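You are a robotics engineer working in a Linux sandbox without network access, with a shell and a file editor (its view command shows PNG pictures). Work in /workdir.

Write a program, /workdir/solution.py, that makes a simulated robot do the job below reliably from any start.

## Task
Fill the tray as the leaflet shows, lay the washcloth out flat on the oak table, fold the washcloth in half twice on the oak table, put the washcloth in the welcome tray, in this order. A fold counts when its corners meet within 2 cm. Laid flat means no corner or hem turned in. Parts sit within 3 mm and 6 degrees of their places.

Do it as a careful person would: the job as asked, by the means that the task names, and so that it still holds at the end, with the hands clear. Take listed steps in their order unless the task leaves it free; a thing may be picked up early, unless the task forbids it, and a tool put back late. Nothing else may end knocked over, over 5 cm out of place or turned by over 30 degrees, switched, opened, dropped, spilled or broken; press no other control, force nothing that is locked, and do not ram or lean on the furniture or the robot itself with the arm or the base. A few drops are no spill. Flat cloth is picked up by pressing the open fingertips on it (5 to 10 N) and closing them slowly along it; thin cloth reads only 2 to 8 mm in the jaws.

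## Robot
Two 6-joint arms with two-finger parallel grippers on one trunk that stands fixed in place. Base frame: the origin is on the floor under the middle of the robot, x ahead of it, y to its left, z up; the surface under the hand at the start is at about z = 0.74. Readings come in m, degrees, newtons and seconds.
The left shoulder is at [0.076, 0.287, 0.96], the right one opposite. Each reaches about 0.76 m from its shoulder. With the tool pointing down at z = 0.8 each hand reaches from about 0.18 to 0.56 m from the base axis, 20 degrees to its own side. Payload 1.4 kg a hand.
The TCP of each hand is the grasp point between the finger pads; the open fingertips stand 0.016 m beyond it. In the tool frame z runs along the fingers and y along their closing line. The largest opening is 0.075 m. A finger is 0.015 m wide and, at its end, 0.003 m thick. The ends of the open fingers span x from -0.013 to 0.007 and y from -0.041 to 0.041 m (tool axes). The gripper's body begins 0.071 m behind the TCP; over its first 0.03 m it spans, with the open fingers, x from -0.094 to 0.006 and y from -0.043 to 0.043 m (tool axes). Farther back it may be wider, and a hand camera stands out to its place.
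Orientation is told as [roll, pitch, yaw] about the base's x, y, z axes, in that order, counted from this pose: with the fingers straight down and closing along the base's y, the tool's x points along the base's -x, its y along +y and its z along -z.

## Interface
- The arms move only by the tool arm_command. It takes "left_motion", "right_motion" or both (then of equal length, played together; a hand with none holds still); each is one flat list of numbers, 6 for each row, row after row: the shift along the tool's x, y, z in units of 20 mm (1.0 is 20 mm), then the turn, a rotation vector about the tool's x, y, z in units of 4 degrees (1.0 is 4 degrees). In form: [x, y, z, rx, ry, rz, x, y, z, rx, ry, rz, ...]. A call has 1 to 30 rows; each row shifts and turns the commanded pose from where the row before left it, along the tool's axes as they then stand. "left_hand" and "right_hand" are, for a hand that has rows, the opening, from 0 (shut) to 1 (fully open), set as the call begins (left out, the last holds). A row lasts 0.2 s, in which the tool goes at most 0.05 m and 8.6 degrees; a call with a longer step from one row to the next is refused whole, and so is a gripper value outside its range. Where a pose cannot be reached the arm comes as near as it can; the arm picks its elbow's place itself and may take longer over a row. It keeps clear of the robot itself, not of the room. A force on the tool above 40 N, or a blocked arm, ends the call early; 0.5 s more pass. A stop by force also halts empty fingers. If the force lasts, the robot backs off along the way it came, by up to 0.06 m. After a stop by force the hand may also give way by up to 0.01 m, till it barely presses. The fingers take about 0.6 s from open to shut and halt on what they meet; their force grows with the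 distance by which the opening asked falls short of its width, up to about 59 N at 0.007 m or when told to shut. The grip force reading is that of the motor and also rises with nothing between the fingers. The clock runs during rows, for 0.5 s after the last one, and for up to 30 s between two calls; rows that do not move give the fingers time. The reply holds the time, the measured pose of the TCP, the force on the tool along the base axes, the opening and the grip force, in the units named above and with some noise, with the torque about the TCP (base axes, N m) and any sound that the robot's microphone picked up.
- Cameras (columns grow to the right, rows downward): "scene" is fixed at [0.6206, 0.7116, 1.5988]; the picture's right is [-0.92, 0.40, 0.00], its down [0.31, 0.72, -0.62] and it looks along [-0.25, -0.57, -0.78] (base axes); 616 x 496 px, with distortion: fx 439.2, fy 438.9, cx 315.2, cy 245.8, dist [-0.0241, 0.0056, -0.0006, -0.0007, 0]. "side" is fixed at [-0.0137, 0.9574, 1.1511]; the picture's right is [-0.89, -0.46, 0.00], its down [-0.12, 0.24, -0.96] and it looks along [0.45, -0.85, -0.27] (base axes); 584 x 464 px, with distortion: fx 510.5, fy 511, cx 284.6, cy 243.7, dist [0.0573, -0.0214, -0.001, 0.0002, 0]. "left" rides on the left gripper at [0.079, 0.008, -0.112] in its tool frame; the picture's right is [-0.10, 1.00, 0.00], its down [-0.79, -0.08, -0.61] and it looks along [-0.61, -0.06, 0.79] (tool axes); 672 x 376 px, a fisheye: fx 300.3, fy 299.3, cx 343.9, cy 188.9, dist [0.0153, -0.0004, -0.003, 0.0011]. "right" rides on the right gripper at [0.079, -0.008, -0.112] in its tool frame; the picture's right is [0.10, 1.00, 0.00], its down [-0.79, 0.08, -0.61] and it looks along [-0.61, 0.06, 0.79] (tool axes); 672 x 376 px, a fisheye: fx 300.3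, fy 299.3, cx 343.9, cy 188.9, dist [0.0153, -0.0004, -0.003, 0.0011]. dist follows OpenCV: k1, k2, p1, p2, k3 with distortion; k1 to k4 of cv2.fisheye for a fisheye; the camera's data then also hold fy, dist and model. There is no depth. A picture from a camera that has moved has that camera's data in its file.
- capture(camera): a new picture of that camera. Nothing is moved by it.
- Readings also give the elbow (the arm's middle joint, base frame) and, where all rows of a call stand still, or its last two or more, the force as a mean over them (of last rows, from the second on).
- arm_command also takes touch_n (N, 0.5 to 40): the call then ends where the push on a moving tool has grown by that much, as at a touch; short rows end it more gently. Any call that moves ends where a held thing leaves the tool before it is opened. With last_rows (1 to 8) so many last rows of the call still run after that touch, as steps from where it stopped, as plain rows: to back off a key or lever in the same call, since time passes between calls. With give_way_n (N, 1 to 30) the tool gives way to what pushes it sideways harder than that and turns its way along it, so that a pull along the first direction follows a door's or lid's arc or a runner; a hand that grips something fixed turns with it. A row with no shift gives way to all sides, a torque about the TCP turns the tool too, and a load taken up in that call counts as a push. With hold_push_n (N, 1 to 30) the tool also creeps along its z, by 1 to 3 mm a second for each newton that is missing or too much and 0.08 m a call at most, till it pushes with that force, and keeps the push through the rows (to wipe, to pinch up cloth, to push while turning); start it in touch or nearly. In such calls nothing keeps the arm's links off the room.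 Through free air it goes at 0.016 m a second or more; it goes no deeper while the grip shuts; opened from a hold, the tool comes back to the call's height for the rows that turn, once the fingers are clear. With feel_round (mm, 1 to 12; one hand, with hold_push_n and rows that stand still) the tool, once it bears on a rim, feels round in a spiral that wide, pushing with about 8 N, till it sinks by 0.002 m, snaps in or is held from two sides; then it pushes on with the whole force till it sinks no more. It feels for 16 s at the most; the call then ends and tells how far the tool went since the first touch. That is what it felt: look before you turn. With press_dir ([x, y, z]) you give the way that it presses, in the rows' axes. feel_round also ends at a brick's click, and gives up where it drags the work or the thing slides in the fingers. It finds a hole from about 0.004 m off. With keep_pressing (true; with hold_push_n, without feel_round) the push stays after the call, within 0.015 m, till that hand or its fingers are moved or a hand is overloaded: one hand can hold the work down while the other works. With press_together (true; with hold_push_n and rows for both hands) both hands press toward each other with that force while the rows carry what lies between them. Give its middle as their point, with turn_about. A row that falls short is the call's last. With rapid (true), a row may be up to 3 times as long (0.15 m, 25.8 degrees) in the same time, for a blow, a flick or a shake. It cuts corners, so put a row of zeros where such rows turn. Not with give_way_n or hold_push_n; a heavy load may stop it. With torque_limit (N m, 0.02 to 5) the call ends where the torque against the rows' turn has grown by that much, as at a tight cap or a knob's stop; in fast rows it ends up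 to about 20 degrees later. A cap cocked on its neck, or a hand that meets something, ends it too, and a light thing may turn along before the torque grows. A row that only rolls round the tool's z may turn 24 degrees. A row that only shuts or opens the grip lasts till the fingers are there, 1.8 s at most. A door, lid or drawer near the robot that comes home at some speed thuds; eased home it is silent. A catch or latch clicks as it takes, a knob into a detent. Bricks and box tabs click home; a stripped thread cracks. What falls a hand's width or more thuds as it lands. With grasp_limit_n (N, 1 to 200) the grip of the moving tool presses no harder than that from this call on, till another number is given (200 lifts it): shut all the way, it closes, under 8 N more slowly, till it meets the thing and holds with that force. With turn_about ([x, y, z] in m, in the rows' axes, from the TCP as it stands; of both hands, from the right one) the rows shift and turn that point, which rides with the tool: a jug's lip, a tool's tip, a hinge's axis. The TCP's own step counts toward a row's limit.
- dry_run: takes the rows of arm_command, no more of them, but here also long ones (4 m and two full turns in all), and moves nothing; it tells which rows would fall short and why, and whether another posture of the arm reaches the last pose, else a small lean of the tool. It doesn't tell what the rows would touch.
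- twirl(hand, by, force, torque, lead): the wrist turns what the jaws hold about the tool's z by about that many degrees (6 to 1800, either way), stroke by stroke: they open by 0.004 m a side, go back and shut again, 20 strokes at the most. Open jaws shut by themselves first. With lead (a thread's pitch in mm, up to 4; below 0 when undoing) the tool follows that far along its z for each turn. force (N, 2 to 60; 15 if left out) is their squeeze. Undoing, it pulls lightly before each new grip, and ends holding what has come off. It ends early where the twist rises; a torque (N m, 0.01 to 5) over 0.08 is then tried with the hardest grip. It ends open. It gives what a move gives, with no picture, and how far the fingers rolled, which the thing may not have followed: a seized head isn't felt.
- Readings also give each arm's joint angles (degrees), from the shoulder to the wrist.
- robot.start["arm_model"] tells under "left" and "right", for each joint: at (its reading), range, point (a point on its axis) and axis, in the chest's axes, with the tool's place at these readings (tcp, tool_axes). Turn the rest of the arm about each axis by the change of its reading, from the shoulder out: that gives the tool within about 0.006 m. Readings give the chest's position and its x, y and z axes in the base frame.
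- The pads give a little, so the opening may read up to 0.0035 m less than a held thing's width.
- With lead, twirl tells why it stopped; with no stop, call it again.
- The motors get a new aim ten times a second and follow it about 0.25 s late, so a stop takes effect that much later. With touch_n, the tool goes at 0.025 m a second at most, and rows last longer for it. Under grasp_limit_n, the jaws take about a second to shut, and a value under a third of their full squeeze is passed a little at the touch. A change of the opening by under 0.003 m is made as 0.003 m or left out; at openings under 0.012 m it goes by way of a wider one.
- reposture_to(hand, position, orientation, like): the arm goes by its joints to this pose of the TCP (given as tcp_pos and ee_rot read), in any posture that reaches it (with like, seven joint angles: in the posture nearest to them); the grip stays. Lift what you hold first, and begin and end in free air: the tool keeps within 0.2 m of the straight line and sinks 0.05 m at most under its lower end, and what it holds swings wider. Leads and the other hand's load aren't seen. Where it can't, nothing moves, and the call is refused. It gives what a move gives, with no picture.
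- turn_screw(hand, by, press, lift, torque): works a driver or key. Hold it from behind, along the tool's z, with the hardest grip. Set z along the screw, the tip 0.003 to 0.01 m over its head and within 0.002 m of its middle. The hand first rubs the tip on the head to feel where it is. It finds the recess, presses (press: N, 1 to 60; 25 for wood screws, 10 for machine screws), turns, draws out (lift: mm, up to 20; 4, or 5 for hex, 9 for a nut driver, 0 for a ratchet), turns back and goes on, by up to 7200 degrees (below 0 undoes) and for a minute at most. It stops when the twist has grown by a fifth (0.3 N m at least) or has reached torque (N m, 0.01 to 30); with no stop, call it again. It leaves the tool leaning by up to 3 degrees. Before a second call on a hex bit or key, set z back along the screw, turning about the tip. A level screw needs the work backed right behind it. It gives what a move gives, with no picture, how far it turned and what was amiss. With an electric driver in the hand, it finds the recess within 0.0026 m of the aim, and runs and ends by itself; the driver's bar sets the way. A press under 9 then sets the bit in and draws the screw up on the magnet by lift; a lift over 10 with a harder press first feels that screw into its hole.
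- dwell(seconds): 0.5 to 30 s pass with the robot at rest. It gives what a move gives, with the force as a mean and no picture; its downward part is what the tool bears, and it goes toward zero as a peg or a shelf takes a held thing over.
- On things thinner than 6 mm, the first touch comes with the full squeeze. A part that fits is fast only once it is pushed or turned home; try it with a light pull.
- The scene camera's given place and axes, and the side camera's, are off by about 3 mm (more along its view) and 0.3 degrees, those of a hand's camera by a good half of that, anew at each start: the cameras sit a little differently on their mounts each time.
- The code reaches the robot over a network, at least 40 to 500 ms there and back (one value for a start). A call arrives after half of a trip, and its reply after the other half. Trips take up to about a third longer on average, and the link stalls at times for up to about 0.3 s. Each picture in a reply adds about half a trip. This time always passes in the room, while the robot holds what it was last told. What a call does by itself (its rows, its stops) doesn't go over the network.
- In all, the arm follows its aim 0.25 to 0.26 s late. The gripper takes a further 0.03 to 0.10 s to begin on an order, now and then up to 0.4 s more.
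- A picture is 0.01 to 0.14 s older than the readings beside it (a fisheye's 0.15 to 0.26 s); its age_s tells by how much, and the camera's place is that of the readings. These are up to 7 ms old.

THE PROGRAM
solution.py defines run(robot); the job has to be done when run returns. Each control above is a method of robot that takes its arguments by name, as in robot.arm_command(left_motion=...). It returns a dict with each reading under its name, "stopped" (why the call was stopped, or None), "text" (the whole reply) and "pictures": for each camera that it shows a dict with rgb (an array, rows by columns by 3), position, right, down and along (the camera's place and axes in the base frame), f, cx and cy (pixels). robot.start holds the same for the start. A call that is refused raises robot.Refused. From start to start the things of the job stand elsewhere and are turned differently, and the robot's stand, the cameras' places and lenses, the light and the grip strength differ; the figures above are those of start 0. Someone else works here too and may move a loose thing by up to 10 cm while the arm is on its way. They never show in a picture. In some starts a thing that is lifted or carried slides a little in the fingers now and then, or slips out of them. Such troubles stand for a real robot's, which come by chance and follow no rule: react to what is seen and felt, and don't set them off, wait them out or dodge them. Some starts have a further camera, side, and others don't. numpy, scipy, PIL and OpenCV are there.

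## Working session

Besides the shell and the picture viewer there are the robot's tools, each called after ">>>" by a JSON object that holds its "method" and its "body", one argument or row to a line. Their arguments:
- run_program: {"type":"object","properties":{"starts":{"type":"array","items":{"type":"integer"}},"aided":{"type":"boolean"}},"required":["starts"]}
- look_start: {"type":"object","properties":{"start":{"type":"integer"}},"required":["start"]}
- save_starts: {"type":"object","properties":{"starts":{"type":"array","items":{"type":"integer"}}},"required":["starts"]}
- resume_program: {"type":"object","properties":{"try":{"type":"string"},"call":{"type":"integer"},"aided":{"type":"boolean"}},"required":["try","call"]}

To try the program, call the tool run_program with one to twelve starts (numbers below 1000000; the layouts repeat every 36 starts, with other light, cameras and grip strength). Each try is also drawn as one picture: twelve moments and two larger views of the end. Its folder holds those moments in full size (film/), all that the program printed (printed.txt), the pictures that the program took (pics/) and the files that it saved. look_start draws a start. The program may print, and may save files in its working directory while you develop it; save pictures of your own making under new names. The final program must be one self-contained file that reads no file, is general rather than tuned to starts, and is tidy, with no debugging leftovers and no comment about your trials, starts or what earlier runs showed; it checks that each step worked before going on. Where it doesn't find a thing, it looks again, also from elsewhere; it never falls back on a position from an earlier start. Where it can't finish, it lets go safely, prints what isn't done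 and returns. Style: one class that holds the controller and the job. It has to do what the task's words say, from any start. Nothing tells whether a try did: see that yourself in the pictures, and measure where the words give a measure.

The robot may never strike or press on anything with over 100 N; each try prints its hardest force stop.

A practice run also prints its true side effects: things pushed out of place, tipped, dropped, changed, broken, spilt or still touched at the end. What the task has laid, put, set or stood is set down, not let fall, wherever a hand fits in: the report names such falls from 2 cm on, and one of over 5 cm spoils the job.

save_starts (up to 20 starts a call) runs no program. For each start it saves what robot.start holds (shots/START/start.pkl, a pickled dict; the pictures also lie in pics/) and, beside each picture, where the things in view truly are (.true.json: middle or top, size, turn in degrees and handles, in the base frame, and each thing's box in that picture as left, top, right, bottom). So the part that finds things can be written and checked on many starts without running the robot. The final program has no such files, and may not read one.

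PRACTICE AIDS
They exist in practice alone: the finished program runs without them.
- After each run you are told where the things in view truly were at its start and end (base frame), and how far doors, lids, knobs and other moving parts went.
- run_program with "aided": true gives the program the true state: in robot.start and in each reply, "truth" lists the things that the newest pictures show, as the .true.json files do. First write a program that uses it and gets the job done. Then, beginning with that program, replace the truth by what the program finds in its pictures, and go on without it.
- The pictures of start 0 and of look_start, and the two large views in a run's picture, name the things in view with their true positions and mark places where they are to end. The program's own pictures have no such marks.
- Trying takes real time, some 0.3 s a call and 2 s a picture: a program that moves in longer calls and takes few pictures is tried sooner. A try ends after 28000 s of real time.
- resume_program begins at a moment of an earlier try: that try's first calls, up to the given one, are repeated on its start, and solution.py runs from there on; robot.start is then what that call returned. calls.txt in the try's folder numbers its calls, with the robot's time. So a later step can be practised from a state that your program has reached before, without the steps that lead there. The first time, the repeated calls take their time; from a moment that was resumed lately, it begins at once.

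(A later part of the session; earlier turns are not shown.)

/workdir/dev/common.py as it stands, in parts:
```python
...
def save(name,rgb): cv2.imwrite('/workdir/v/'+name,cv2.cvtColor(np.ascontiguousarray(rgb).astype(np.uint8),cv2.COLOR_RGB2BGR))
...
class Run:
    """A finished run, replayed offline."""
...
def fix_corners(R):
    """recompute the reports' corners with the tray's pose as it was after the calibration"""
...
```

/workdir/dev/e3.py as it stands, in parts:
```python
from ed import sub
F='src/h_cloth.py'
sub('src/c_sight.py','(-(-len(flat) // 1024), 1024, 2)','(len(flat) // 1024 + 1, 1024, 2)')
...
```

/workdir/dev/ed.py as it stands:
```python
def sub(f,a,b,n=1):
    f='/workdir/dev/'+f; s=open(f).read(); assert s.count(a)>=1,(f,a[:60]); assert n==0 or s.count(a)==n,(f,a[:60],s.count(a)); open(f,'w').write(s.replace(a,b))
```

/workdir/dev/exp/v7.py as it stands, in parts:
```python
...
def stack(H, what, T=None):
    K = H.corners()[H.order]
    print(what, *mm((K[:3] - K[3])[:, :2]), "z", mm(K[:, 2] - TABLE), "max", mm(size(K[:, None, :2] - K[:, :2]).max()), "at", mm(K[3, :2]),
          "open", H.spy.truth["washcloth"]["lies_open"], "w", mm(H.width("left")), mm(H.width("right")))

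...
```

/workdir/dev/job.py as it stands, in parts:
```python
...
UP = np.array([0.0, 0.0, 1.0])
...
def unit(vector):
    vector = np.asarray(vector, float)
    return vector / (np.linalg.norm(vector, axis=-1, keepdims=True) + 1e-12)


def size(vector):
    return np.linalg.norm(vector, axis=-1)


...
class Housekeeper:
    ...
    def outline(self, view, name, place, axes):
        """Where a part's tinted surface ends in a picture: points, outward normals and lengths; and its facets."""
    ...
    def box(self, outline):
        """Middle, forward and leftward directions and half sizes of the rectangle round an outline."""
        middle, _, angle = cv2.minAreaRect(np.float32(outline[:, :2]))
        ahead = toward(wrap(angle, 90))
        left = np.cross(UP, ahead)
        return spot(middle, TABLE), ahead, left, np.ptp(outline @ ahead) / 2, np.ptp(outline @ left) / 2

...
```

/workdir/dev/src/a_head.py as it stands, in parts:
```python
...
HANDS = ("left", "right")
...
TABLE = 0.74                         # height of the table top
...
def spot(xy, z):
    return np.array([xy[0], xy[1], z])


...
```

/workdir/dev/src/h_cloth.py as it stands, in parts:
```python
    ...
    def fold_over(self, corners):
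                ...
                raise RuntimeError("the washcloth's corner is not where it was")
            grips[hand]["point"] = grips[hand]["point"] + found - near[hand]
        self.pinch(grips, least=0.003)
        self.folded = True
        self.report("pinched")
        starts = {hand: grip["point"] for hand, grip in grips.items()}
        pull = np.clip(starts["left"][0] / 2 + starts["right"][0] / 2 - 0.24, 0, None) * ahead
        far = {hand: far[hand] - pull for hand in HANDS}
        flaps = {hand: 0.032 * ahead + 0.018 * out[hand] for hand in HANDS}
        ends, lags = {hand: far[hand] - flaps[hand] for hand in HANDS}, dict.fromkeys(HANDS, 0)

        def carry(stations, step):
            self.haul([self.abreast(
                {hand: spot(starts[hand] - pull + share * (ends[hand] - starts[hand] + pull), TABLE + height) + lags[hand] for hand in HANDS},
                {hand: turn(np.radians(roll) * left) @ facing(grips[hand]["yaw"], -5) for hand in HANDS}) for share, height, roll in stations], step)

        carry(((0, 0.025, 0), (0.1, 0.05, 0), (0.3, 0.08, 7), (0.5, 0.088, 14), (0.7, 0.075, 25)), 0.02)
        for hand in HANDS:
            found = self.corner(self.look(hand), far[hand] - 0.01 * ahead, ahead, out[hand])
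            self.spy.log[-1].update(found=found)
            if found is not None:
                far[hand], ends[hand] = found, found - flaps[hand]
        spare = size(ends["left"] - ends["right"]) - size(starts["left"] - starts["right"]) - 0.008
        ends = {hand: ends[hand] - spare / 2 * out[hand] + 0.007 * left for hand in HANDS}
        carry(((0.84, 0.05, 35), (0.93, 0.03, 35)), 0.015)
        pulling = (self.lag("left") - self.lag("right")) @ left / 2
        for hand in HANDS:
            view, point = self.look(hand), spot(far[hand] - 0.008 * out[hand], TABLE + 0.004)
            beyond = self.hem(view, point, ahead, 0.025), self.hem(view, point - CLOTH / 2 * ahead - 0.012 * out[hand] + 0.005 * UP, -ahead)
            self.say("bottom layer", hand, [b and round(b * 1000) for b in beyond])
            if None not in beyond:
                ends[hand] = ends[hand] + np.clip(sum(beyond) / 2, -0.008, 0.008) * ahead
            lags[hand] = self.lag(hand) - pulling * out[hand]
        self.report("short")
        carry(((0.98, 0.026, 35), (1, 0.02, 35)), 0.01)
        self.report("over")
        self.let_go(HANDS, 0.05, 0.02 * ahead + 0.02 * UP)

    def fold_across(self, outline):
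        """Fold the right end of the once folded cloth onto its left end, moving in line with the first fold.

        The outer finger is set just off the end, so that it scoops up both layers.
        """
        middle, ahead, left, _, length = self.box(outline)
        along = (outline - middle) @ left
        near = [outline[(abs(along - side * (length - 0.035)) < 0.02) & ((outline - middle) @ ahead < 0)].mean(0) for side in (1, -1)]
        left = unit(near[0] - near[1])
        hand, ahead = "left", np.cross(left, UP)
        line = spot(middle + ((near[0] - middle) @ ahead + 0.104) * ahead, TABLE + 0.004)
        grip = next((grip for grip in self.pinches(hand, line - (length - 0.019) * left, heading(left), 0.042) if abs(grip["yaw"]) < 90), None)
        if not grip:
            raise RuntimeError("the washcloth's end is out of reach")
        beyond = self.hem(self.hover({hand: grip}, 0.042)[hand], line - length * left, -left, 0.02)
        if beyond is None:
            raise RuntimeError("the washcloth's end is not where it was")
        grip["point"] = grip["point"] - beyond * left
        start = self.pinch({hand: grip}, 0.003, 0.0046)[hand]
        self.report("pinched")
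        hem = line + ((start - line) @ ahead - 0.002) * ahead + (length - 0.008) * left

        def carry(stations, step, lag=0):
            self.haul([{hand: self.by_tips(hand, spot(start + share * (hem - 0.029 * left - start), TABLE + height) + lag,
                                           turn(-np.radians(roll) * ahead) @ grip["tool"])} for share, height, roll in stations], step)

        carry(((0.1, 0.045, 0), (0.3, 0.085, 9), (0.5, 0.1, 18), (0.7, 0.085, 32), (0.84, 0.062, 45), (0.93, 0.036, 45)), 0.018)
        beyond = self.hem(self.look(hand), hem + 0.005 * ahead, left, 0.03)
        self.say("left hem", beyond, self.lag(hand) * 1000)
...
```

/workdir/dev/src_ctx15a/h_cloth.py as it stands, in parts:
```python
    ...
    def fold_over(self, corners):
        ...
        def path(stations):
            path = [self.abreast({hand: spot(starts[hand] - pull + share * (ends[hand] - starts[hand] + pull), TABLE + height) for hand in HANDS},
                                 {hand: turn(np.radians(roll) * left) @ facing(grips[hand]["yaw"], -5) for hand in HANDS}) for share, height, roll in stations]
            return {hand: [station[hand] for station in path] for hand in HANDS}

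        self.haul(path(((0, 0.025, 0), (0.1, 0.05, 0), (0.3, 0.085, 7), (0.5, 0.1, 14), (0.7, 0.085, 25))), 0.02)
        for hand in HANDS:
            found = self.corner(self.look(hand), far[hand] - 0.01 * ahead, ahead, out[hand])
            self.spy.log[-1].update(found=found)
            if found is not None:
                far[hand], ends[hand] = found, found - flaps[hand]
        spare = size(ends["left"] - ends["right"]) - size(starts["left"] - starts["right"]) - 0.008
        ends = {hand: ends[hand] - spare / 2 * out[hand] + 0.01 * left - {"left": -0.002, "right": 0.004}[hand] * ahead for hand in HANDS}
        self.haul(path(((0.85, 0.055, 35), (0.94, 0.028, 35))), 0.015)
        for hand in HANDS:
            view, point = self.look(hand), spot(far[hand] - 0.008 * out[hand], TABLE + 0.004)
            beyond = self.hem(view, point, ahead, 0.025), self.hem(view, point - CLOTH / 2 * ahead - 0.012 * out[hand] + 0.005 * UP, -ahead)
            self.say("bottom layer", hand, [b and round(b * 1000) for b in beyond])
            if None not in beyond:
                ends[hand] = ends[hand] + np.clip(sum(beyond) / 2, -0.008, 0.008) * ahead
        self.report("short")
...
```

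```bash
cd /workdir/dev; cat > t139.py <<'E'
import pickle,numpy as np
np.set_printoptions(linewidth=200,suppress=True,precision=1)
F1,F2=pickle.load(open('/tmp/f12.pkl','rb'))
A=np.array([r[4:10] for r in F2 if r[-1]<26]); names=[r[0] for r in F2 if r[-1]<26]
NL,NR,FR=A[:,:2],A[:,2:4],A[:,4:]
place=(NR+FR)/2-NL/2
print('left pair',NL.mean(0),NL.std(0)); print('right pair',(NR-FR).mean(0),(NR-FR).std(0)); print('placement',place.mean(0),place.std(0))
print(np.round(np.corrcoef(np.c_[NL,NR-FR,place].T),2)*100)
def spread(l,r,p):
    P=np.stack([-l/2,l/2,p-r/2,p+r/2],1); return np.linalg.norm(P[:,:,None]-P[:,None],axis=-1).max((1,2))
rng=np.random.default_rng(0); n=100000
def sim(ml,sl,mr,sr,mp,sp):
    s=spread(*[rng.normal(m,sd,(n,2)) for m,sd in ((ml,sl),(mr,sr),(mp,sp))]); return 'mean %.1f  >20: %.1f%%  >18 %.1f%%'%(s.mean(),100*(s>20).mean(),100*(s>18).mean())
r=NR-FR
print('now',sim(NL.mean(0),NL.std(0),r.mean(0),r.std(0),place.mean(0),place.std(0)))
print('unbiased',sim([0,4],NL.std(0),[0,11.5],r.std(0),[0,0],place.std(0)))
print('+gain',sim([0,4],[3.6,NL.std(0)[1]],[0,11.5],[4.8,r.std(0)[1]],[0,0],place.std(0)))
print('+shift',sim([0,7],[3.6,NL.std(0)[1]],[0,8.5],[4.8,r.std(0)[1]],[0,0],place.std(0)))
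print('+shift2',sim([0,9],[3.6,NL.std(0)[1]],[0,6.5],[4.8,r.std(0)[1]],[0,0],place.std(0)))
E
python3 t139.py
```

```text
left pair [0.6 3.9] [5.1 2.5]
right pair [ 1.5 11.5] [6.  3.6]
placement [-2.9 -2.3] [5.4 4.1]
[[100. -37.  34. -23.   1.   0.]
 [-37. 100.   9. -18.  37. -23.]
 [ 34.   9. 100. -66.  -1. -29.]
 [-23. -18. -66. 100. -44.  52.]
 [  1.  37.  -1. -44. 100. -49.]
 [  0. -23. -29.  52. -49. 100.]]
now mean 15.4  >20: 10.7%  >18 22.6%
unbiased mean 14.7  >20: 7.0%  >18 16.9%
+gain mean 14.2  >20: 4.6%  >18 12.8%
+shift mean 13.3  >20: 3.2%  >18 8.7%
+shift2 mean 13.3  >20: 3.1%  >18 8.3%
```

```bash
cd /workdir/dev; cat > t140.py <<'E'
import sys,re
from common import *
import job as jb
from job import *
rows=[]
print('ahead: Rpair-tip [before pinch | lifted | over | final(vs tip over)]  tipOver-Lpair(over)  Lpair move  Lpair0-Rpair0 | same along left | place x y | w yaw')
for d in sorted(sum([glob.glob(f'/workdir/runs/{a}_*') for a in sys.argv[1].split(',')],[])):
    if not os.path.exists(d+'/log.pkl'): continue
    if 'bottom layer' not in open(d+'/notes.txt').read(): continue
    try: R=Run(os.path.basename(d)); H=R.H; L=R.log; fix_corners(R)
    except Exception as ex: continue
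    reps=[e for e in L if 'report' in e and 'corners' in e and not e['kind'].startswith('old')]
    def at(n,h='left'):
        e=[e for e in L if e['n']<n and 'pose' in e][-1]; p,Rr=e['pose'][h]; return p+.016*Rr[:,2],Rr,e['reply'][h+'_gripper_width']
    for k,e in enumerate(reps):
        if e['report']=='fold2' and reps[k-1]['report']=='over' and reps[k-2]['report']=='pinched' and reps[k-3]['report']=='fold1':
            C0=reps[k-3]['corners']; o=np.argsort(C0[:,1]); r,l=o[:2],o[2:]
            Cs=[reps[k-j]['corners'] for j in (3,2,1,0)]
            ol=reps[k-3]['outline']; middle,ahead,left,_,length=H.box(ol)
            along=(ol-middle)@left; near=[ol[(abs(along-s*(length-.035))<.02)&((ol-middle)@ahead<0)].mean(0) for s in (1,-1)]
            left=unit(near[0]-near[1]); ahead=np.cross(left,UP)
            if size(Cs[3][:,None,:2]-Cs[3][None,:,:2]).max()>.03: continue
            n=reps[k-2]['n']; t0,R0,_=at(n-2); t1,_,w=at(n); t2,R2,_=at(reps[k-1]['n'])
            row=[]
            for u in (ahead,left):
                row+=[(C[r].mean(0)-t)@u*1000 for C,t in zip(Cs,(t0,t1,t2,t2))]+[(t2-Cs[2][l].mean(0))@u*1000,(Cs[3][l]-Cs[2][l]).mean(0)@u*1000,(Cs[0][l].mean(0)-Cs[0][r].mean(0))@u*1000]
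            p=(Cs[3][r]-Cs[3][l]).mean(0)*1000
            row+=[p@ahead,p@left,w*1000,np.degrees(np.arcsin(R0[:,1]@ahead))*np.sign(R0[:,1]@left),(t2-t0)@ahead*1000,(Cs[2][l]-Cs[0][l]).mean(0)@ahead*1000]
            rows.append(row); print(R.name[:3],R.name[9:].ljust(4),' '.join('%4.0f'%x+(' |' if i in(6,13,15) else '') for i,x in enumerate(row)))
A=np.array(rows); np.set_printoptions(precision=1); print(A.mean(0),'\n',A.std(0)); print((np.corrcoef(A.T)[[14,15]]*10).round())
np.save('/tmp/f2.npy',A)
E
python3 t140.py 05[9],06[0-9],07[0-9]
```

```text
ahead: Rpair-tip [before pinch | lifted | over | final(vs tip over)]  tipOver-Lpair(over)  Lpair move  Lpair0-Rpair0 | same along left | place x y | w yaw
059 0      39   34   33   41  -42    1    1 |  -16  -13    0   29  -29    0  296 |   -2   -1 |    8    0   -2    1
059 0      43   33   34   41  -51    0    1 |  -17  -15   -3   31  -31   -1  296 |  -10    1 |    7    0   -2    5
059 16     40   32   32   41  -45    0    2 |  -15  -21   -0   26  -31    0  298 |   -4   -5 |    7    0   -2    2
059 16     42   30   30   43  -44    0   -2 |  -14  -20  -16   27  -30    0  295 |   -2   -3 |    8    0   -3    1
060 17     32   27   29   40  -46    0    8 |  -21  -18    1   23  -29   -0  296 |   -7   -6 |    6    0   -2    3
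060 19     41   32   32   39  -44    1   -3 |  -16  -16  -12   32  -34    0  294 |   -6   -2 |    6    0   -2    3
060 22     42   35   31   46  -37    0  -10 |  -14  -18    2   28  -31    0  295 |    9   -3 |    5    0   -2    3
060 24     43   37   39   46  -42    1   -3 |  -17  -21  -10   28  -33   -0  296 |    3   -6 |    8    0   -1    1
060 25     44   35   32   45  -41    0   -7 |  -15  -23  -15   24  -28    1  295 |    3   -5 |    8    0   -0    3
060 26     44   36   33   42  -44    1   -4 |  -16  -18   -7   31  -31    0  296 |   -2   -0 |    8    0   -1    2
060 29     37   28   24   28  -46    0    4 |  -11  -14   -9   31  -32    0  295 |  -18   -1 |    6    0   -2    3
060 31     40   33   35   41  -44   -2   -1 |  -19  -17    3   30  -33    3  298 |   -1   -7 |    6    1   -2    3
060 33     38   35   36   38  -41    0   -0 |  -17  -10   -9   26  -33    0  292 |   -3   -7 |    7    0   -1    2
065 10     44   31   33   42  -45    1   -3 |  -16  -21   -6   30  -32    1  291 |   -3   -2 |    7    0   -2    2
065 11     43   36   37   44  -46    1   -2 |  -17  -17  -11   28  -35    0  297 |   -2   -7 |    6    0   -3    3
065 18     39   33   39   39  -42    0   -2 |  -23  -22  -14   51  -29    2  295 |   -3   20 |    8    0    1    6
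065 18     41   33   31   40  -48    0    2 |  -17  -20  -15   28  -30    0  296 |   -7   -3 |    7    1   -2    2
065 2      43   34   33   45  -48    1    1 |  -14  -22  -17   27  -31    0  294 |   -4   -4 |    8    1   -2    2
065 21     41   32   32   48  -46    1    2 |  -23  -18   -4   25  -25    0  295 |    1   -0 |    7   -1   -1    2
065 23     47   38   29   44  -46    1   -3 |  -11  -21  -18   26  -29    1  295 |   -2   -4 |    8    1   -1    1
065 25     42   33   36   45  -44   -1   -0 |  -17  -19    0   29  -29    2  295 |    1   -2 |    5    1   -1    1
065 29     38   35   29   38  -40    1   -2 |  -17  -20   -2   23  -30    0  295 |   -3   -7 |    7    0   -1    3
065 3      44   35   39   40  -46    1   -6 |  -18  -23   -6   28  -28    0  295 |   -7   -0 |    8    1   -5    4
065 30     42   26   27   45  -44    0   -3 |  -20  -30  -23   32  -30    0  294 |    0    2 |    7    0   -2    3
065 34     42   34   34   39  -47    0    3 |  -17  -19  -14   26  -28   -0  294 |   -8   -2 |    6    1   -1    1
065 8      47   40   43   47  -42    1  -10 |   -9  -14   -6   29  -32    1  296 |    4   -4 |    6    1   -2    2
073 361    42   34   34   44  -50    0    3 |  -17  -20  -11   33  -25   -0  295 |   -6    8 |    7    0   -3    2
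073 364    38   31   34   41  -42    0    0 |  -16  -21   -1   24  -26    0  290 |   -1   -2 |    6    0   -2    2
073 365    42   34   41   47  -44   -4    1 |  -16  -21    6   35  -35   10  293 |    7   -9 |    5    1   -1   -0
073 366    43   36   36   46  -44    1   -2 |  -15  -19  -10   27  -28    1  294 |    2   -2 |    7    0   -1    1
073 367    44   36   30   43  -45   -1   -1 |  -12  -21  -13   31  -31    6  297 |   -1   -5 |    8    1   -1    2
073 369    34   31   33   40  -38    0    1 |  -15  -15   -2   20  -26    0  293 |    3   -6 |    7    0   -0    2
073 373    38   33   33   41  -43    1   -0 |  -14  -14    2   30  -26    0  295 |   -4    4 |    5    1   -2    4
073 375    42   30   32   39  -48    1    2 |  -18  -22   -7   27  -27    0  289 |  -10   -1 |    6    0   -1    2
073 380    42   35   32   39  -45   -0   -5 |  -12  -13    2   24  -29    0  294 |   -6   -5 |    9    0   -6    3
073 392    40   30   32   42  -42    0   -2 |  -14  -18   -3   26  -25    1  294 |   -0    0 |    5    0   -2    2
[ 41.2  33.3  33.3  42.  -44.2   0.3  -1.  -16.  -18.7  -6.9  28.5 -29.7   0.9 294.7  -2.5  -2.1   6.8   0.3  -1.7   2.3] 
 [3.  2.9 3.8 3.6 2.9 1.  3.6 3.  3.7 7.  4.9 2.6 1.9 2.  5.  5.1 1.  0.4 1.2 1.2]
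[[ 3.  3.  4.  8.  6. -3. -5.  0. -2.  2. -1. -1.  4. -0. 10. -2. -2. -0.  3. -3.]
 [-1. -2.  1. -1. -1.  3.  0. -3. -1. -2.  7.  4. -2. -1. -2. 10.  0. -0.  2.  6.]]
```

```bash
cd /workdir/dev; python3 - <<'E'
s=open('t140.py').read()
s=s.replace("            rows.append(row); print(","""            fe=[]
            for lo,hi in ((0.008,0.03),(0.02,0.055)):
                far=[((ol[(s*along>length-hi)&(s*along<length-lo)&((ol-middle)@ahead>0.04)]-middle)@ahead).mean() for s in (1,-1)]
                fe.append((far[0]-far[1])*1000)
            row+=fe
            rows.append(row); 0 and print(""")
s+='''
for j in (20,21):
    for t in (6,14):
        X=np.c_[A[:,j],np.ones(len(A))]; w=np.linalg.lstsq(X,A[:,t],rcond=None)[0]; print(j,t,w.round(2).tolist(),'%.2f -> %.2f'%(A[:,t].std(),(A[:,t]-X@w).std()))
'''
open('t141.py','w').write(s)
E
python3 t141.py 05[9],06[0-9],07[0-9]
```

```text
ahead: Rpair-tip [before pinch | lifted | over | final(vs tip over)]  tipOver-Lpair(over)  Lpair move  Lpair0-Rpair0 | same along left | place x y | w yaw
[ 41.2  33.3  33.3  42.  -44.2   0.3  -1.  -16.  -18.7  -6.9  28.5 -29.7   0.9 294.7  -2.5  -2.1   6.8   0.3  -1.7   2.3  -1.8  -1.7] 
 [3.  2.9 3.8 3.6 2.9 1.  3.6 3.  3.7 7.  4.9 2.6 1.9 2.  5.  5.1 1.  0.4 1.2 1.2 3.5 2.6]
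[[ 3.  3.  4.  8.  6. -3. -5.  0. -2.  2. -1. -1.  4. -0. 10. -2. -2. -0.  3. -3. -3. -4.]
 [-1. -2.  1. -1. -1.  3.  0. -3. -1. -2.  7.  4. -2. -1. -2. 10.  0. -0.  2.  6.  1.  2.]]
20 6 [0.61, 0.11] 3.59 -> 2.86
20 14 [-0.48, -3.36] 4.97 -> 4.67
21 6 [0.72, 0.22] 3.59 -> 3.05
21 14 [-0.71, -3.7] 4.97 -> 4.60
```

```bash
cd /workdir/dev; python3 - <<'E'
from ed import sub
f='src/h_cloth.py'
sub(f,'''flaps = {hand: 0.032 * ahead + 0.018 * out[hand] for hand in HANDS}''','''flaps = {"left": 0.032 * ahead + 0.018 * left, "right": 0.035 * ahead - 0.018 * left}''')
sub(f,'''- spare / 2 * out[hand] + 0.007 * left''','''- spare / 2 * out[hand] + 0.01 * left''')
sub(f,'''np.clip(sum(beyond) / 2, -0.008, 0.008) * ahead''','''np.clip(sum(beyond), -0.025, 0.012) * ahead''')
sub(f,'''        near = [outline[(abs(along - side * (length - 0.035)) < 0.02) & ((outline - middle) @ ahead < 0)].mean(0) for side in (1, -1)]
        left = unit(near[0] - near[1])
        hand, ahead = "left", np.cross(left, UP)
        line = spot(middle + ((near[0] - middle) @ ahead + 0.104) * ahead, TABLE + 0.004)
''','''        ends = [sum(outline[(abs(along - side * (length - 0.035)) < 0.02) & (way * (outline - middle) @ ahead > 0)].mean(0) / 2 for way in (1, -1))
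                for side in (1, -1)]
        left = unit(ends[0] - ends[1])
        hand, ahead = "left", np.cross(left, UP)
        line = spot(middle + ((ends[0] - middle) @ ahead + 0.03) * ahead, TABLE + 0.004)
''')
sub(f,'''((start - line) @ ahead - 0.002) * ahead''','''((start - line) @ ahead + 0.001) * ahead''')
sub(f,'''(hem - 0.029 * left - start)''','''(hem - 0.027 * left - start)''')
E
grep -n "fold_across" -r devtools.py exp/*.py | head; cat exp/all.py; python3 build.py all
```

```text
devtools.py:109:    def fold_across(self, *a):
devtools.py:111:        return super().fold_across(*a)
exp/scoop.py:14:    H.fold_across(outline)
exp/v3.py:19:        H.fold_across(outline)
def experiment(H):
    H.patience = 8
    H.work()
```

>>> {"method": "run_program", "body": {
  "starts": [396,412,409,410,408,387,388,413,415,382,384,386],
  "aided": true
}}

```text
start 396: the program ran to its end; ended at 741 s after 390 calls; force stops 0; side effects: none; picture: runs/075_start396/film.png
truly, at the start (base frame, m): monoi flask middle [0.43, -0.341, 0.779], turned -104.0 degrees; lotion flask middle [0.261, -0.349, 0.779], turned 59.0 degrees; bath salts flask middle [0.318, -0.346, 0.779], turned 75.0 degrees; guest soap middle [0.608, -0.24, 0.752], turned -160.0 degrees; bud vase middle [0.591, -0.013, 0.764], turned -142.0 degrees; tiare flower middle [0.58, -0.112, 0.751], turned 138.0 degrees; washcloth middle [0.373, 0.149, 0.758], its own corners [[0.385, 0.245, 0.743], [0.411, 0.144, 0.743], [0.427, -0.003, 0.754], [0.255, 0.192, 0.743]], 38% lying open; oak table top [0.525, 0.375, 0.74], turned -90.0 degrees; welcome tray top [0.333, -0.175, 0.746], turned -90.0 degrees; flower block middle [0.575, 0.055, 0.754], turned -90.0 degrees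; welcome tray middle [0.38, -0.175, 0.751], turned -90.0 degrees
truly, at the end (base frame, m): monoi flask middle [0.506, -0.105, 0.785], turned -78.0 degrees; lotion flask middle [0.504, -0.153, 0.785], turned 153.0 degrees; bath salts flask middle [0.503, -0.2, 0.785], turned 117.0 degrees; guest soap middle [0.457, -0.173, 0.764], turned 88.0 degrees; bud vase middle [0.501, -0.245, 0.77], turned -163.0 degrees; tiare flower middle [0.503, -0.245, 0.791], turned 156.0 degrees; washcloth middle [0.344, -0.163, 0.759], its own corners [[0.412, -0.094, 0.749], [0.408, -0.097, 0.772], [0.413, -0.09, 0.763], [0.417, -0.092, 0.755]], 26% lying open; oak table top [0.525, 0.375, 0.74], turned -90.0 degrees; welcome tray top [0.335, -0.168, 0.746], turned -92.0 degrees; orange t-shirt middle [0.412, 0.599, 0.766], its own corners (two of the hem, then the upper outer ends) [[0.43, 0.591, 0.741], [0.396, 0.65, 0.741], [0.374, 0.686, 0.745], [0.478, 0.526, 0.741]], the middle of its top edge [0.412, 0.714, 0.741], 24% lying open; welcome tray middle [0.382, -0.17, 0.751], turned -92.0 degrees
parts [-1  0  0  0] [ 0 -1  0  0] [ 0 -1  0  0] [ 1 -1  0  0] [3 1 0 0] [2 0 0 0] t 436 folded 10 t 647 stowed 10 The tray is filled and holds the folded washcloth.
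cpu 51 MB 260 t 741.2 calls 390

start 412: the program ran to its end; ended at 970 s after 477 calls; force stops 0; side effects: none; picture: runs/075_start412/film.png
truly, at the start (base frame, m): monoi flask middle [0.318, -0.378, 0.779], turned -18.0 degrees; lotion flask middle [0.44, -0.362, 0.779], turned -6.0 degrees; bath salts flask middle [0.382, -0.385, 0.779], turned -161.0 degrees; guest soap middle [0.645, -0.076, 0.752], turned 95.0 degrees; bud vase middle [0.642, -0.308, 0.764], turned 112.0 degrees; tiare flower middle [0.649, -0.163, 0.751], turned -24.0 degrees; washcloth middle [0.47, 0.032, 0.761], its own corners [[0.443, 0.117, 0.743], [0.497, 0.035, 0.743], [0.583, -0.055, 0.743], [0.41, 0.073, 0.749]], 24% lying open; oak table top [0.575, 0.325, 0.74], turned -90.0 degrees; welcome tray top [0.383, -0.225, 0.746], turned -90.0 degrees; welcome tray middle [0.43, -0.225, 0.751], turned -90.0 degrees; flower block middle [0.625, 0.005, 0.754], turned -90.0 degrees
truly, at the end (base frame, m): monoi flask middle [0.552, -0.155, 0.785], turned 40.0 degrees; lotion flask middle [0.551, -0.201, 0.785], turned 2.0 degrees; bath salts flask middle [0.551, -0.248, 0.785], turned -152.0 degrees; guest soap middle [0.505, -0.225, 0.764], turned 90.0 degrees; bud vase middle [0.552, -0.295, 0.77], turned 114.0 degrees; tiare flower middle [0.551, -0.295, 0.791], turned 125.0 degrees; washcloth middle [0.394, -0.211, 0.759], its own corners [[0.459, -0.139, 0.752], [0.459, -0.14, 0.776], [0.453, -0.128, 0.764], [0.454, -0.134, 0.756]], 26% lying open; oak table top [0.575, 0.325, 0.74], turned -90.0 degrees; welcome tray top [0.383, -0.225, 0.746], turned -90.0 degrees; orange t-shirt middle [0.462, 0.549, 0.766], its own corners (two of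 the hem, then the upper outer ends) [[0.48, 0.541, 0.741], [0.446, 0.599, 0.741], [0.424, 0.636, 0.745], [0.529, 0.476, 0.741]], the middle of its top edge [0.462, 0.664, 0.741], 24% lying open; welcome tray middle [0.43, -0.225, 0.751], turned -90.0 degrees
parts [-1  1  0  0] [-1  1  0  0] [-1  1  0  0] [0 0 0 0] [-1  0  0  0] [0 0 0 0] t 450 folded 16 t 867 stowed 13 The tray is filled and holds the folded washcloth.
cpu 74 MB 252 t 969.5 calls 477

start 409: the program ran to its end; ended at 683 s after 411 calls; force stops 0; side effects: none; picture: runs/075_start409/film.png
truly, at the start (base frame, m): monoi flask middle [0.586, -0.167, 0.779], turned 20.0 degrees; lotion flask middle [0.422, -0.388, 0.779], turned -95.0 degrees; bath salts flask middle [0.333, -0.367, 0.779], turned -149.0 degrees; guest soap middle [0.627, -0.395, 0.752], turned 22.0 degrees; bud vase middle [0.37, -0.064, 0.764], turned -2.0 degrees; tiare flower middle [0.56, 0.137, 0.751], turned -20.0 degrees; washcloth middle [0.302, 0.043, 0.76], its own corners [[0.304, 0.14, 0.743], [0.339, 0.035, 0.743], [0.373, -0.043, 0.78], [0.178, 0.047, 0.743]], 34% lying open; oak table top [0.525, 0.325, 0.74], turned -90.0 degrees; welcome tray top [0.333, -0.225, 0.746], turned -90.0 degrees; welcome tray middle [0.38, -0.225, 0.751], turned -90.0 degrees; flower block middle [0.575, 0.005, 0.754], turned -90.0 degrees
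truly, at the end (base frame, m): monoi flask middle [0.503, -0.156, 0.785], turned 27.0 degrees; lotion flask middle [0.504, -0.203, 0.785], turned -80.0 degrees; bath salts flask middle [0.504, -0.252, 0.785], turned -134.0 degrees; guest soap middle [0.29, -0.175, 0.762], turned -55.0 degrees; bud vase middle [0.503, -0.297, 0.77], turned -50.0 degrees; tiare flower middle [0.503, -0.296, 0.791], turned -174.0 degrees; washcloth middle [0.283, 0.064, 0.758], its own corners [[0.309, 0.15, 0.743], [0.315, 0.029, 0.743], [0.349, -0.038, 0.753], [0.163, 0.1, 0.741]], 36% lying open; oak table top [0.525, 0.325, 0.74], turned -90.0 degrees; welcome tray top [0.334, -0.227, 0.746], turned -90.0 degrees; orange t-shirt middle [0.412, 0.549, 0.766], its own corners (two of the hem, then the upper outer ends) [[0.43, 0.541, 0.741], [0.396, 0.6, 0.741], [0.374, 0.636, 0.745], [0.479, 0.476, 0.741]], the middle of its top edge [0.412, 0.664, 0.741], 24% lying open; welcome tray middle [0.381, -0.227, 0.751], turned -90.0 degrees
Stopped, as the soap is not in its place. Not done: filling the tray, making room for the washcloth, flattening and folding the washcloth, putting it in the tray, seeing to the flower block, checking the tray, standing clear
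cpu 121 MB 557 t 683.0 calls 411

start 410: the program ran to its end; ended at 1028 s after 564 calls; force stops 0; side effects: none; picture: runs/075_start410/film.png
truly, at the start (base frame, m): monoi flask middle [0.333, -0.303, 0.779], turned 60.0 degrees; lotion flask middle [0.215, -0.292, 0.779], turned -118.0 degrees; bath salts flask middle [0.598, -0.305, 0.779], turned -80.0 degrees; guest soap middle [0.608, -0.072, 0.752], turned 172.0 degrees; bud vase middle [0.484, 0.239, 0.764], turned -93.0 degrees; tiare flower middle [0.49, 0.154, 0.751], turned -10.0 degrees; washcloth middle [0.286, 0.144, 0.763], its own corners [[0.268, 0.227, 0.743], [0.316, 0.142, 0.743], [0.398, 0.064, 0.757], [0.17, 0.171, 0.749]], 24% lying open; oak table top [0.525, 0.425, 0.74], turned -90.0 degrees; welcome tray top [0.333, -0.125, 0.746], turned -90.0 degrees; flower block middle [0.575, 0.105, 0.754], turned -90.0 degrees; welcome tray middle [0.38, -0.125, 0.751], turned -90.0 degrees
truly, at the end (base frame, m): monoi flask middle [0.499, -0.061, 0.785], turned 139.0 degrees; lotion flask middle [0.5, -0.108, 0.785], turned -109.0 degrees; bath salts flask middle [0.5, -0.154, 0.785], turned -85.0 degrees; guest soap middle [0.453, -0.13, 0.764], turned -91.0 degrees; bud vase middle [0.497, -0.202, 0.77], turned 164.0 degrees; tiare flower middle [0.497, -0.203, 0.791], turned 103.0 degrees; washcloth middle [0.33, -0.147, 0.76], its own corners [[0.405, -0.081, 0.754], [0.406, -0.086, 0.749], [0.402, -0.087, 0.77], [0.407, -0.084, 0.76]], 26% lying open; oak table top [0.525, 0.425, 0.74], turned -90.0 degrees; welcome tray top [0.33, -0.129, 0.746], turned -91.0 degrees; orange t-shirt middle [0.412, 0.649, 0.766], its own corners (two of the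 hem, then the upper outer ends) [[0.43, 0.641, 0.741], [0.396, 0.7, 0.741], [0.374, 0.736, 0.745], [0.479, 0.576, 0.741]], the middle of its top edge [0.412, 0.764, 0.741], 24% lying open
parts [-1 -1  0  0] [-1  0  0  0] [0 0 0 0] [-1 -1  0  0] [0 1 1 4] [1 0 0 0] t 484 folded 10 t 813 stowed 6 The tray is filled and holds the folded washcloth.
cpu 69 MB 269 t 1027.5 calls 564

start 408: the program ran to its end; ended at 1111 s after 617 calls; force stops 0; side effects: none; picture: runs/075_start408/film.png
truly, at the start (base frame, m): monoi flask middle [0.389, -0.305, 0.779], turned -141.0 degrees; lotion flask middle [0.259, -0.265, 0.779], turned 72.0 degrees; bath salts flask middle [0.322, -0.304, 0.779], turned -97.0 degrees; guest soap middle [0.648, -0.25, 0.752], turned -68.0 degrees; bud vase middle [0.641, -0.039, 0.764], turned 138.0 degrees; tiare flower middle [0.607, 0.055, 0.751], turned 80.0 degrees; washcloth middle [0.421, 0.178, 0.758], its own corners [[0.395, 0.275, 0.743], [0.454, 0.191, 0.743], [0.534, 0.079, 0.768], [0.299, 0.177, 0.743]], 35% lying open; oak table top [0.575, 0.425, 0.74], turned -90.0 degrees; welcome tray top [0.383, -0.125, 0.746], turned -90.0 degrees; flower block middle [0.625, 0.105, 0.754], turned -90.0 degrees; welcome tray middle [0.43, -0.125, 0.751], turned -90.0 degrees
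truly, at the end (base frame, m): monoi flask middle [0.552, -0.054, 0.785], turned -118.0 degrees; lotion flask middle [0.551, -0.101, 0.785], turned -2.0 degrees; bath salts flask middle [0.551, -0.148, 0.785], turned -76.0 degrees; guest soap middle [0.505, -0.125, 0.764], turned -91.0 degrees; bud vase middle [0.551, -0.195, 0.77], turned 120.0 degrees; tiare flower middle [0.551, -0.195, 0.791], turned 157.0 degrees; washcloth middle [0.381, -0.13, 0.76], its own corners [[0.448, -0.061, 0.751], [0.45, -0.061, 0.776], [0.451, -0.053, 0.761], [0.44, -0.057, 0.757]], 25% lying open; oak table top [0.575, 0.425, 0.74], turned -90.0 degrees; welcome tray top [0.383, -0.125, 0.746], turned -90.0 degrees; orange t-shirt middle [0.462, 0.649, 0.766], its own corners (two of the hem, then the upper outer ends) [[0.48, 0.641, 0.741], [0.446, 0.7, 0.741], [0.424, 0.736, 0.745], [0.528, 0.576, 0.741]], the middle of its top edge [0.462, 0.764, 0.741], 24% lying open
parts [0 1 0 0] [-1  1  0  0] [-1  1  0  0] [-1  0  0  0] [-1  0  0  0] [0 0 0 0] t 487 folded 11 t 1034 stowed 12 The tray is filled and holds the folded washcloth.
cpu 91 MB 251 t 1110.6 calls 617

start 387: the program ran to its end; ended at 1881 s after 919 calls; force stops 0; side effects: none; picture: runs/075_start387/film.png
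truly, at the start (base frame, m): monoi flask middle [0.564, -0.318, 0.779], turned 62.0 degrees; lotion flask middle [0.286, -0.324, 0.779], turned 4.0 degrees; bath salts flask middle [0.392, -0.368, 0.779], turned -96.0 degrees; guest soap middle [0.467, -0.356, 0.752], turned -170.0 degrees; bud vase middle [0.562, 0.083, 0.764], turned -44.0 degrees; tiare flower middle [0.365, -0.03, 0.751], turned -130.0 degrees; washcloth middle [0.421, 0.16, 0.76], its own corners [[0.437, 0.254, 0.743], [0.453, 0.15, 0.743], [0.467, 0.105, 0.774], [0.312, 0.205, 0.743]], 30% lying open; oak table top [0.575, 0.375, 0.74], turned -90.0 degrees; welcome tray top [0.383, -0.175, 0.746], turned -90.0 degrees; welcome tray middle [0.43, -0.175, 0.751], turned -90.0 degrees; flower block middle [0.625, 0.055, 0.754], turned -90.0 degrees
truly, at the end (base frame, m): monoi flask middle [0.513, -0.084, 0.785], turned 84.0 degrees; lotion flask middle [0.515, -0.132, 0.785], turned 57.0 degrees; bath salts flask middle [0.517, -0.179, 0.785], turned -78.0 degrees; guest soap middle [0.47, -0.158, 0.764], turned -87.0 degrees; bud vase middle [0.52, -0.226, 0.77], turned -64.0 degrees; tiare flower middle [0.521, -0.227, 0.791], turned 29.0 degrees; washcloth middle [0.358, -0.167, 0.759], its own corners [[0.426, -0.096, 0.766], [0.412, -0.089, 0.749], [0.411, -0.086, 0.756], [0.424, -0.084, 0.762]], 27% lying open; oak table top [0.575, 0.375, 0.74], turned -90.0 degrees; welcome tray top [0.348, -0.164, 0.746], turned -87.0 degrees; orange t-shirt middle [0.462, 0.599, 0.766], its own corners (two of the hem, then the upper outer ends) [[0.48, 0.591, 0.741], [0.446, 0.649, 0.741], [0.424, 0.686, 0.745], [0.529, 0.526, 0.741]], the middle of its top edge [0.462, 0.714, 0.741],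 24% lying open
parts [0 1 0 0] [0 0 0 0] [-1  1  0  0] [1 0 0 0] [ 1 -2  0  0] [ 0 -1  0  0] t 553 folded 23 t 1790 stowed 18 The tray is filled and holds the folded washcloth.
cpu 131 MB 335 t 1880.7 calls 919

start 388: the program ran to its end; ended at 1277 s after 467 calls; force stops 0; side effects: none; picture: runs/075_start388/film.png
truly, at the start (base frame, m): monoi flask middle [0.355, -0.467, 0.779], turned -126.0 degrees; lotion flask middle [0.473, -0.441, 0.779], turned 93.0 degrees; bath salts flask middle [0.548, -0.459, 0.779], turned 92.0 degrees; guest soap middle [0.705, -0.415, 0.752], turned -77.0 degrees; bud vase middle [0.598, -0.061, 0.764], turned 26.0 degrees; tiare flower middle [0.692, -0.011, 0.751], turned -49.0 degrees; washcloth middle [0.417, -0.03, 0.76], its own corners [[0.384, 0.06, 0.743], [0.455, -0.017, 0.744], [0.53, -0.137, 0.76], [0.304, -0.04, 0.743]], 35% lying open; oak table top [0.625, 0.275, 0.74], turned -90.0 degrees; welcome tray top [0.433, -0.275, 0.746], turned -90.0 degrees; orange t-shirt middle [0.512, 0.499, 0.766], its own corners (two of the hem, then the upper outer ends) [[0.53, 0.491, 0.741], [0.496, 0.549, 0.741], [0.474, 0.586, 0.745], [0.579, 0.426, 0.741]], the middle of its top edge [0.512, 0.614, 0.741], 24% lying open; welcome tray middle [0.48, -0.275, 0.751], turned -90.0 degrees
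truly, at the end (base frame, m): monoi flask middle [0.601, -0.205, 0.785], turned -85.0 degrees; lotion flask middle [0.601, -0.253, 0.785], turned 114.0 degrees; bath salts flask middle [0.601, -0.299, 0.785], turned 102.0 degrees; guest soap middle [0.392, -0.321, 0.758], turned -91.0 degrees; bud vase middle [0.402, -0.144, 0.755], turned 148.0 degrees; tiare flower middle [0.692, -0.011, 0.751], turned -49.0 degrees; washcloth middle [0.474, 0.083, 0.758], its own corners [[0.469, 0.178, 0.743], [0.526, 0.079, 0.747], [0.465, 0.021, 0.786], [0.353, 0.06, 0.743]], 32% lying open; oak table top [0.625, 0.275, 0.74], turned -90.0 degrees; welcome tray top [0.433, -0.276, 0.746], turned -90.0 degrees; orange t-shirt middle [0.512, 0.499, 0.766], its own corners (two of the hem, then the upper outer ends) [[0.53, 0.491, 0.741], [0.496, 0.549, 0.741], [0.474, 0.586, 0.745], [0.579, 0.426, 0.741]], the middle of its top edge [0.512, 0.614, 0.741], 24% lying open; welcome tray middle [0.48, -0.276, 0.751], turned -90.0 degrees
Stopped, as the vase is not in its place. Not done: filling the tray, making room for the washcloth, flattening and folding the washcloth, putting it in the tray, seeing to the flower block, checking the tray, standing clear
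cpu 280 MB 542 t 1276.6 calls 467

start 413: the program ran to its end; ended at 873 s after 466 calls; force stops 0; side effects: none; picture: runs/075_start413/film.png
truly, at the start (base frame, m): monoi flask middle [0.579, -0.193, 0.779], turned 50.0 degrees; lotion flask middle [0.238, -0.337, 0.779], turned 94.0 degrees; bath salts flask middle [0.526, -0.335, 0.779], turned 87.0 degrees; guest soap middle [0.435, -0.325, 0.752], turned 42.0 degrees; bud vase middle [0.576, -0.28, 0.764], turned -15.0 degrees; tiare flower middle [0.54, 0.001, 0.751], turned -44.0 degrees; washcloth middle [0.31, 0.102, 0.757], its own corners [[0.272, 0.2, 0.743], [0.342, 0.12, 0.743], [0.435, 0.009, 0.743], [0.185, 0.052, 0.743]], 39% lying open; oak table top [0.525, 0.375, 0.74], turned -90.0 degrees; welcome tray top [0.333, -0.175, 0.746], turned -90.0 degrees; flower block middle [0.575, 0.055, 0.754], turned -90.0 degrees; welcome tray middle [0.38, -0.175, 0.751], turned -90.0 degrees
truly, at the end (base frame, m): monoi flask middle [0.506, -0.106, 0.785], turned 57.0 degrees; lotion flask middle [0.504, -0.152, 0.785], turned -168.0 degrees; bath salts flask middle [0.502, -0.199, 0.785], turned 91.0 degrees; guest soap middle [0.457, -0.174, 0.764], turned 87.0 degrees; bud vase middle [0.5, -0.246, 0.77], turned -19.0 degrees; tiare flower middle [0.5, -0.245, 0.791], turned 115.0 degrees; washcloth middle [0.335, -0.18, 0.759], its own corners [[0.392, -0.107, 0.749], [0.401, -0.112, 0.772], [0.407, -0.11, 0.761], [0.395, -0.1, 0.754]], 26% lying open; oak table top [0.525, 0.375, 0.74], turned -90.0 degrees; welcome tray top [0.334, -0.168, 0.746], turned -93.0 degrees; orange t-shirt middle [0.412, 0.599, 0.766], its own corners (two of the hem, then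 the upper outer ends) [[0.43, 0.591, 0.741], [0.396, 0.65, 0.741], [0.374, 0.686, 0.745], [0.478, 0.526, 0.741]], the middle of its top edge [0.412, 0.714, 0.741], 24% lying open
parts [-1  0  0  0] [0 1 0 0] [0 1 0 0] [1 0 0 0] [1 1 0 0] [2 0 0 0] t 439 folded 16 t 766 stowed 16 The tray is filled and holds the folded washcloth.
cpu 57 MB 259 t 873.0 calls 466

start 415: the program ran to its end; ended at 1213 s after 651 calls; force stops 0; side effects: none; picture: runs/075_start415/film.png
truly, at the start (base frame, m): monoi flask middle [0.664, -0.312, 0.779], turned 22.0 degrees; lotion flask middle [0.275, -0.351, 0.779], turned 57.0 degrees; bath salts flask middle [0.357, -0.331, 0.779], turned 105.0 degrees; guest soap middle [0.496, -0.353, 0.752], turned 153.0 degrees; bud vase middle [0.574, -0.184, 0.764], turned 83.0 degrees; tiare flower middle [0.496, -0.015, 0.751], turned -79.0 degrees; washcloth middle [0.379, 0.179, 0.762], its own corners [[0.394, 0.265, 0.743], [0.398, 0.164, 0.743], [0.447, 0.071, 0.745], [0.307, 0.245, 0.756]], 25% lying open; oak table top [0.525, 0.375, 0.74], turned -90.0 degrees; welcome tray top [0.333, -0.175, 0.746], turned -90.0 degrees; flower block middle [0.575, 0.055, 0.754], turned -90.0 degrees; welcome tray middle [0.38, -0.175, 0.751], turned -90.0 degrees
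truly, at the end (base frame, m): monoi flask middle [0.502, -0.104, 0.785], turned 43.0 degrees; lotion flask middle [0.501, -0.152, 0.785], turned 125.0 degrees; bath salts flask middle [0.501, -0.198, 0.785], turned 115.0 degrees; guest soap middle [0.456, -0.175, 0.764], turned 91.0 degrees; bud vase middle [0.503, -0.246, 0.77], turned 73.0 degrees; tiare flower middle [0.504, -0.244, 0.792], turned 124.0 degrees; washcloth middle [0.34, -0.189, 0.758], its own corners [[0.411, -0.125, 0.749], [0.414, -0.121, 0.755], [0.417, -0.115, 0.762], [0.405, -0.124, 0.767]], 26% lying open; oak table top [0.525, 0.375, 0.74], turned -90.0 degrees; welcome tray top [0.333, -0.175, 0.746], turned -90.0 degrees; orange t-shirt middle [0.412, 0.599, 0.766], its own corners (two of the hem, then the upper outer ends) [[0.43, 0.591, 0.741], [0.396, 0.65, 0.741], [0.374, 0.686, 0.745], [0.479, 0.526, 0.741]], the middle of its top edge [0.412, 0.714, 0.741], 24% lying open; welcome tray middle [0.38, -0.175, 0.751], turned -90.0 degrees
parts [0 1 0 0] [-1  0  0  0] [-1  1  0  0] [ 1 -1  0  0] [2 1 1 2] [1 0 0 0] t 347 folded 12 t 1108 stowed 15 The tray is filled and holds the folded washcloth.
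cpu 75 MB 257 t 1213.3 calls 651

start 382: the program ran to its end; ended at 802 s after 441 calls; force stops 0; side effects: none; picture: runs/075_start382/film.png
truly, at the start (base frame, m): monoi flask middle [0.584, -0.38, 0.779], turned -172.0 degrees; lotion flask middle [0.524, -0.407, 0.779], turned 127.0 degrees; bath salts flask middle [0.43, -0.372, 0.779], turned 17.0 degrees; guest soap middle [0.645, -0.062, 0.752], turned 176.0 degrees; bud vase middle [0.386, -0.016, 0.764], turned 97.0 degrees; tiare flower middle [0.687, -0.261, 0.751], turned 50.0 degrees; washcloth middle [0.441, 0.136, 0.763], its own corners [[0.421, 0.219, 0.743], [0.467, 0.132, 0.743], [0.552, 0.047, 0.753], [0.324, 0.163, 0.75]], 24% lying open; oak table top [0.625, 0.325, 0.74], turned -90.0 degrees; welcome tray top [0.433, -0.225, 0.746], turned -90.0 degrees; welcome tray middle [0.48, -0.225, 0.751], turned -90.0 degrees
truly, at the end (base frame, m): monoi flask middle [0.601, -0.154, 0.785], turned -146.0 degrees; lotion flask middle [0.601, -0.201, 0.785], turned 138.0 degrees; bath salts flask middle [0.601, -0.25, 0.785], turned 27.0 degrees; guest soap middle [0.555, -0.225, 0.764], turned 91.0 degrees; bud vase middle [0.602, -0.295, 0.77], turned 57.0 degrees; tiare flower middle [0.602, -0.293, 0.791], turned 152.0 degrees; washcloth middle [0.443, -0.216, 0.759], its own corners [[0.495, -0.139, 0.749], [0.501, -0.141, 0.771], [0.503, -0.133, 0.763], [0.5, -0.135, 0.754]], 25% lying open; oak table top [0.625, 0.325, 0.74], turned -90.0 degrees; welcome tray top [0.433, -0.225, 0.746], turned -90.0 degrees; orange t-shirt middle [0.512, 0.549, 0.766], its own corners (two of the hem, then the upper outer ends) [[0.53, 0.541, 0.741], [0.496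, 0.599, 0.741], [0.474, 0.636, 0.745], [0.579, 0.476, 0.741]], the middle of its top edge [0.512, 0.664, 0.741], 24% lying open
parts [-1  1  0  0] [-1  1  0  0] [-1 -1  0  0] [0 0 0 0] [0 2 0 0] [0 0 0 0] t 419 folded 10 t 733 stowed 10 The tray is filled and holds the folded washcloth.
cpu 47 MB 257 t 801.7 calls 441

start 384: the program ran to its end; ended at 1726 s after 908 calls; force stops 1, the hardest at 40 N; side effects: none; picture: runs/075_start384/film.png
truly, at the start (base frame, m): monoi flask middle [0.332, -0.327, 0.779], turned -62.0 degrees; lotion flask middle [0.443, -0.343, 0.779], turned -155.0 degrees; bath salts flask middle [0.633, -0.344, 0.779], turned -103.0 degrees; guest soap middle [0.682, -0.235, 0.752], turned 167.0 degrees; bud vase middle [0.575, -0.333, 0.764], turned -141.0 degrees; tiare flower middle [0.681, -0.162, 0.751], turned 152.0 degrees; washcloth middle [0.47, 0.145, 0.761], its own corners [[0.487, 0.235, 0.743], [0.489, 0.131, 0.743], [0.536, 0.029, 0.743], [0.399, 0.218, 0.758]], 25% lying open; oak table top [0.625, 0.375, 0.74], turned -90.0 degrees; welcome tray top [0.433, -0.175, 0.746], turned -90.0 degrees; welcome tray middle [0.48, -0.175, 0.751], turned -90.0 degrees
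truly, at the end (base frame, m): monoi flask middle [0.601, -0.105, 0.785], turned -4.0 degrees; lotion flask middle [0.605, -0.152, 0.785], turned -139.0 degrees; bath salts flask middle [0.61, -0.199, 0.785], turned -96.0 degrees; guest soap middle [0.561, -0.18, 0.764], turned 96.0 degrees; bud vase middle [0.615, -0.244, 0.77], turned -156.0 degrees; tiare flower middle [0.615, -0.244, 0.791], turned -119.0 degrees; washcloth middle [0.449, -0.196, 0.759], its own corners [[0.507, -0.114, 0.768], [0.507, -0.125, 0.77], [0.515, -0.127, 0.75], [0.515, -0.118, 0.754]], 26% lying open; oak table top [0.625, 0.375, 0.74], turned -90.0 degrees; welcome tray top [0.44, -0.193, 0.746], turned -84.0 degrees; orange t-shirt middle [0.512, 0.599, 0.766], its own corners (two of the hem, then the upper outer ends) [[0.53, 0.591, 0.741], [0.496, 0.649, 0.741], [0.474, 0.686, 0.745], [0.579, 0.526, 0.741]], the middle of its top edge [0.512, 0.714, 0.741], 24% lying open
parts [0 1 0 0] [0 1 0 0] [-1  1  0  0] [0 1 0 0] [0 3 0 0] [0 1 0 0] t 513 folded 15 t 1570 stowed 15 The tray is filled and holds the folded washcloth.
cpu 104 MB 256 t 1725.9 calls 908

start 386: the program ran to its end; ended at 872 s after 501 calls; force stops 0; side effects: none; picture: runs/075_start386/film.png
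truly, at the start (base frame, m): monoi flask middle [0.593, -0.397, 0.779], turned -128.0 degrees; lotion flask middle [0.34, -0.379, 0.779], turned 66.0 degrees; bath salts flask middle [0.43, -0.368, 0.779], turned -90.0 degrees; guest soap middle [0.622, -0.329, 0.752], turned -68.0 degrees; bud vase middle [0.522, 0.022, 0.764], turned -130.0 degrees; tiare flower middle [0.602, 0.1, 0.751], turned -120.0 degrees; washcloth middle [0.443, 0.129, 0.761], its own corners [[0.409, 0.214, 0.743], [0.47, 0.132, 0.743], [0.562, 0.061, 0.743], [0.38, 0.16, 0.751]], 24% lying open; oak table top [0.575, 0.325, 0.74], turned -90.0 degrees; welcome tray top [0.383, -0.225, 0.746], turned -90.0 degrees; welcome tray middle [0.43, -0.225, 0.751], turned -90.0 degrees; flower block middle [0.625, 0.005, 0.754], turned -90.0 degrees
truly, at the end (base frame, m): monoi flask middle [0.553, -0.155, 0.785], turned -99.0 degrees; lotion flask middle [0.551, -0.202, 0.785], turned 85.0 degrees; bath salts flask middle [0.552, -0.249, 0.785], turned -84.0 degrees; guest soap middle [0.506, -0.225, 0.764], turned -90.0 degrees; bud vase middle [0.553, -0.295, 0.77], turned -164.0 degrees; tiare flower middle [0.554, -0.295, 0.791], turned 124.0 degrees; washcloth middle [0.394, -0.222, 0.76], its own corners [[0.453, -0.144, 0.749], [0.453, -0.149, 0.774], [0.449, -0.138, 0.763], [0.452, -0.141, 0.756]], 25% lying open; oak table top [0.575, 0.325, 0.74], turned -90.0 degrees; welcome tray top [0.383, -0.226, 0.746], turned -90.0 degrees; orange t-shirt middle [0.462, 0.549, 0.766], its own corners (two of the hem, then the upper outer ends) [[0.48, 0.541, 0.741], [0.446, 0.599, 0.741], [0.424, 0.636, 0.745], [0.529, 0.476, 0.741]], the middle of its top edge [0.462, 0.664, 0.741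], 24% lying open; welcome tray middle [0.43, -0.226, 0.751], turned -90.0 degrees
parts [-1  1  0  0] [-1  1  0  0] [0 1 0 0] [1 1 0 0] [2 1 0 0] [1 1 0 0] t 375 folded 17 t 800 stowed 12 The tray is filled and holds the folded washcloth.
cpu 56 MB 255 t 871.6 calls 501
```

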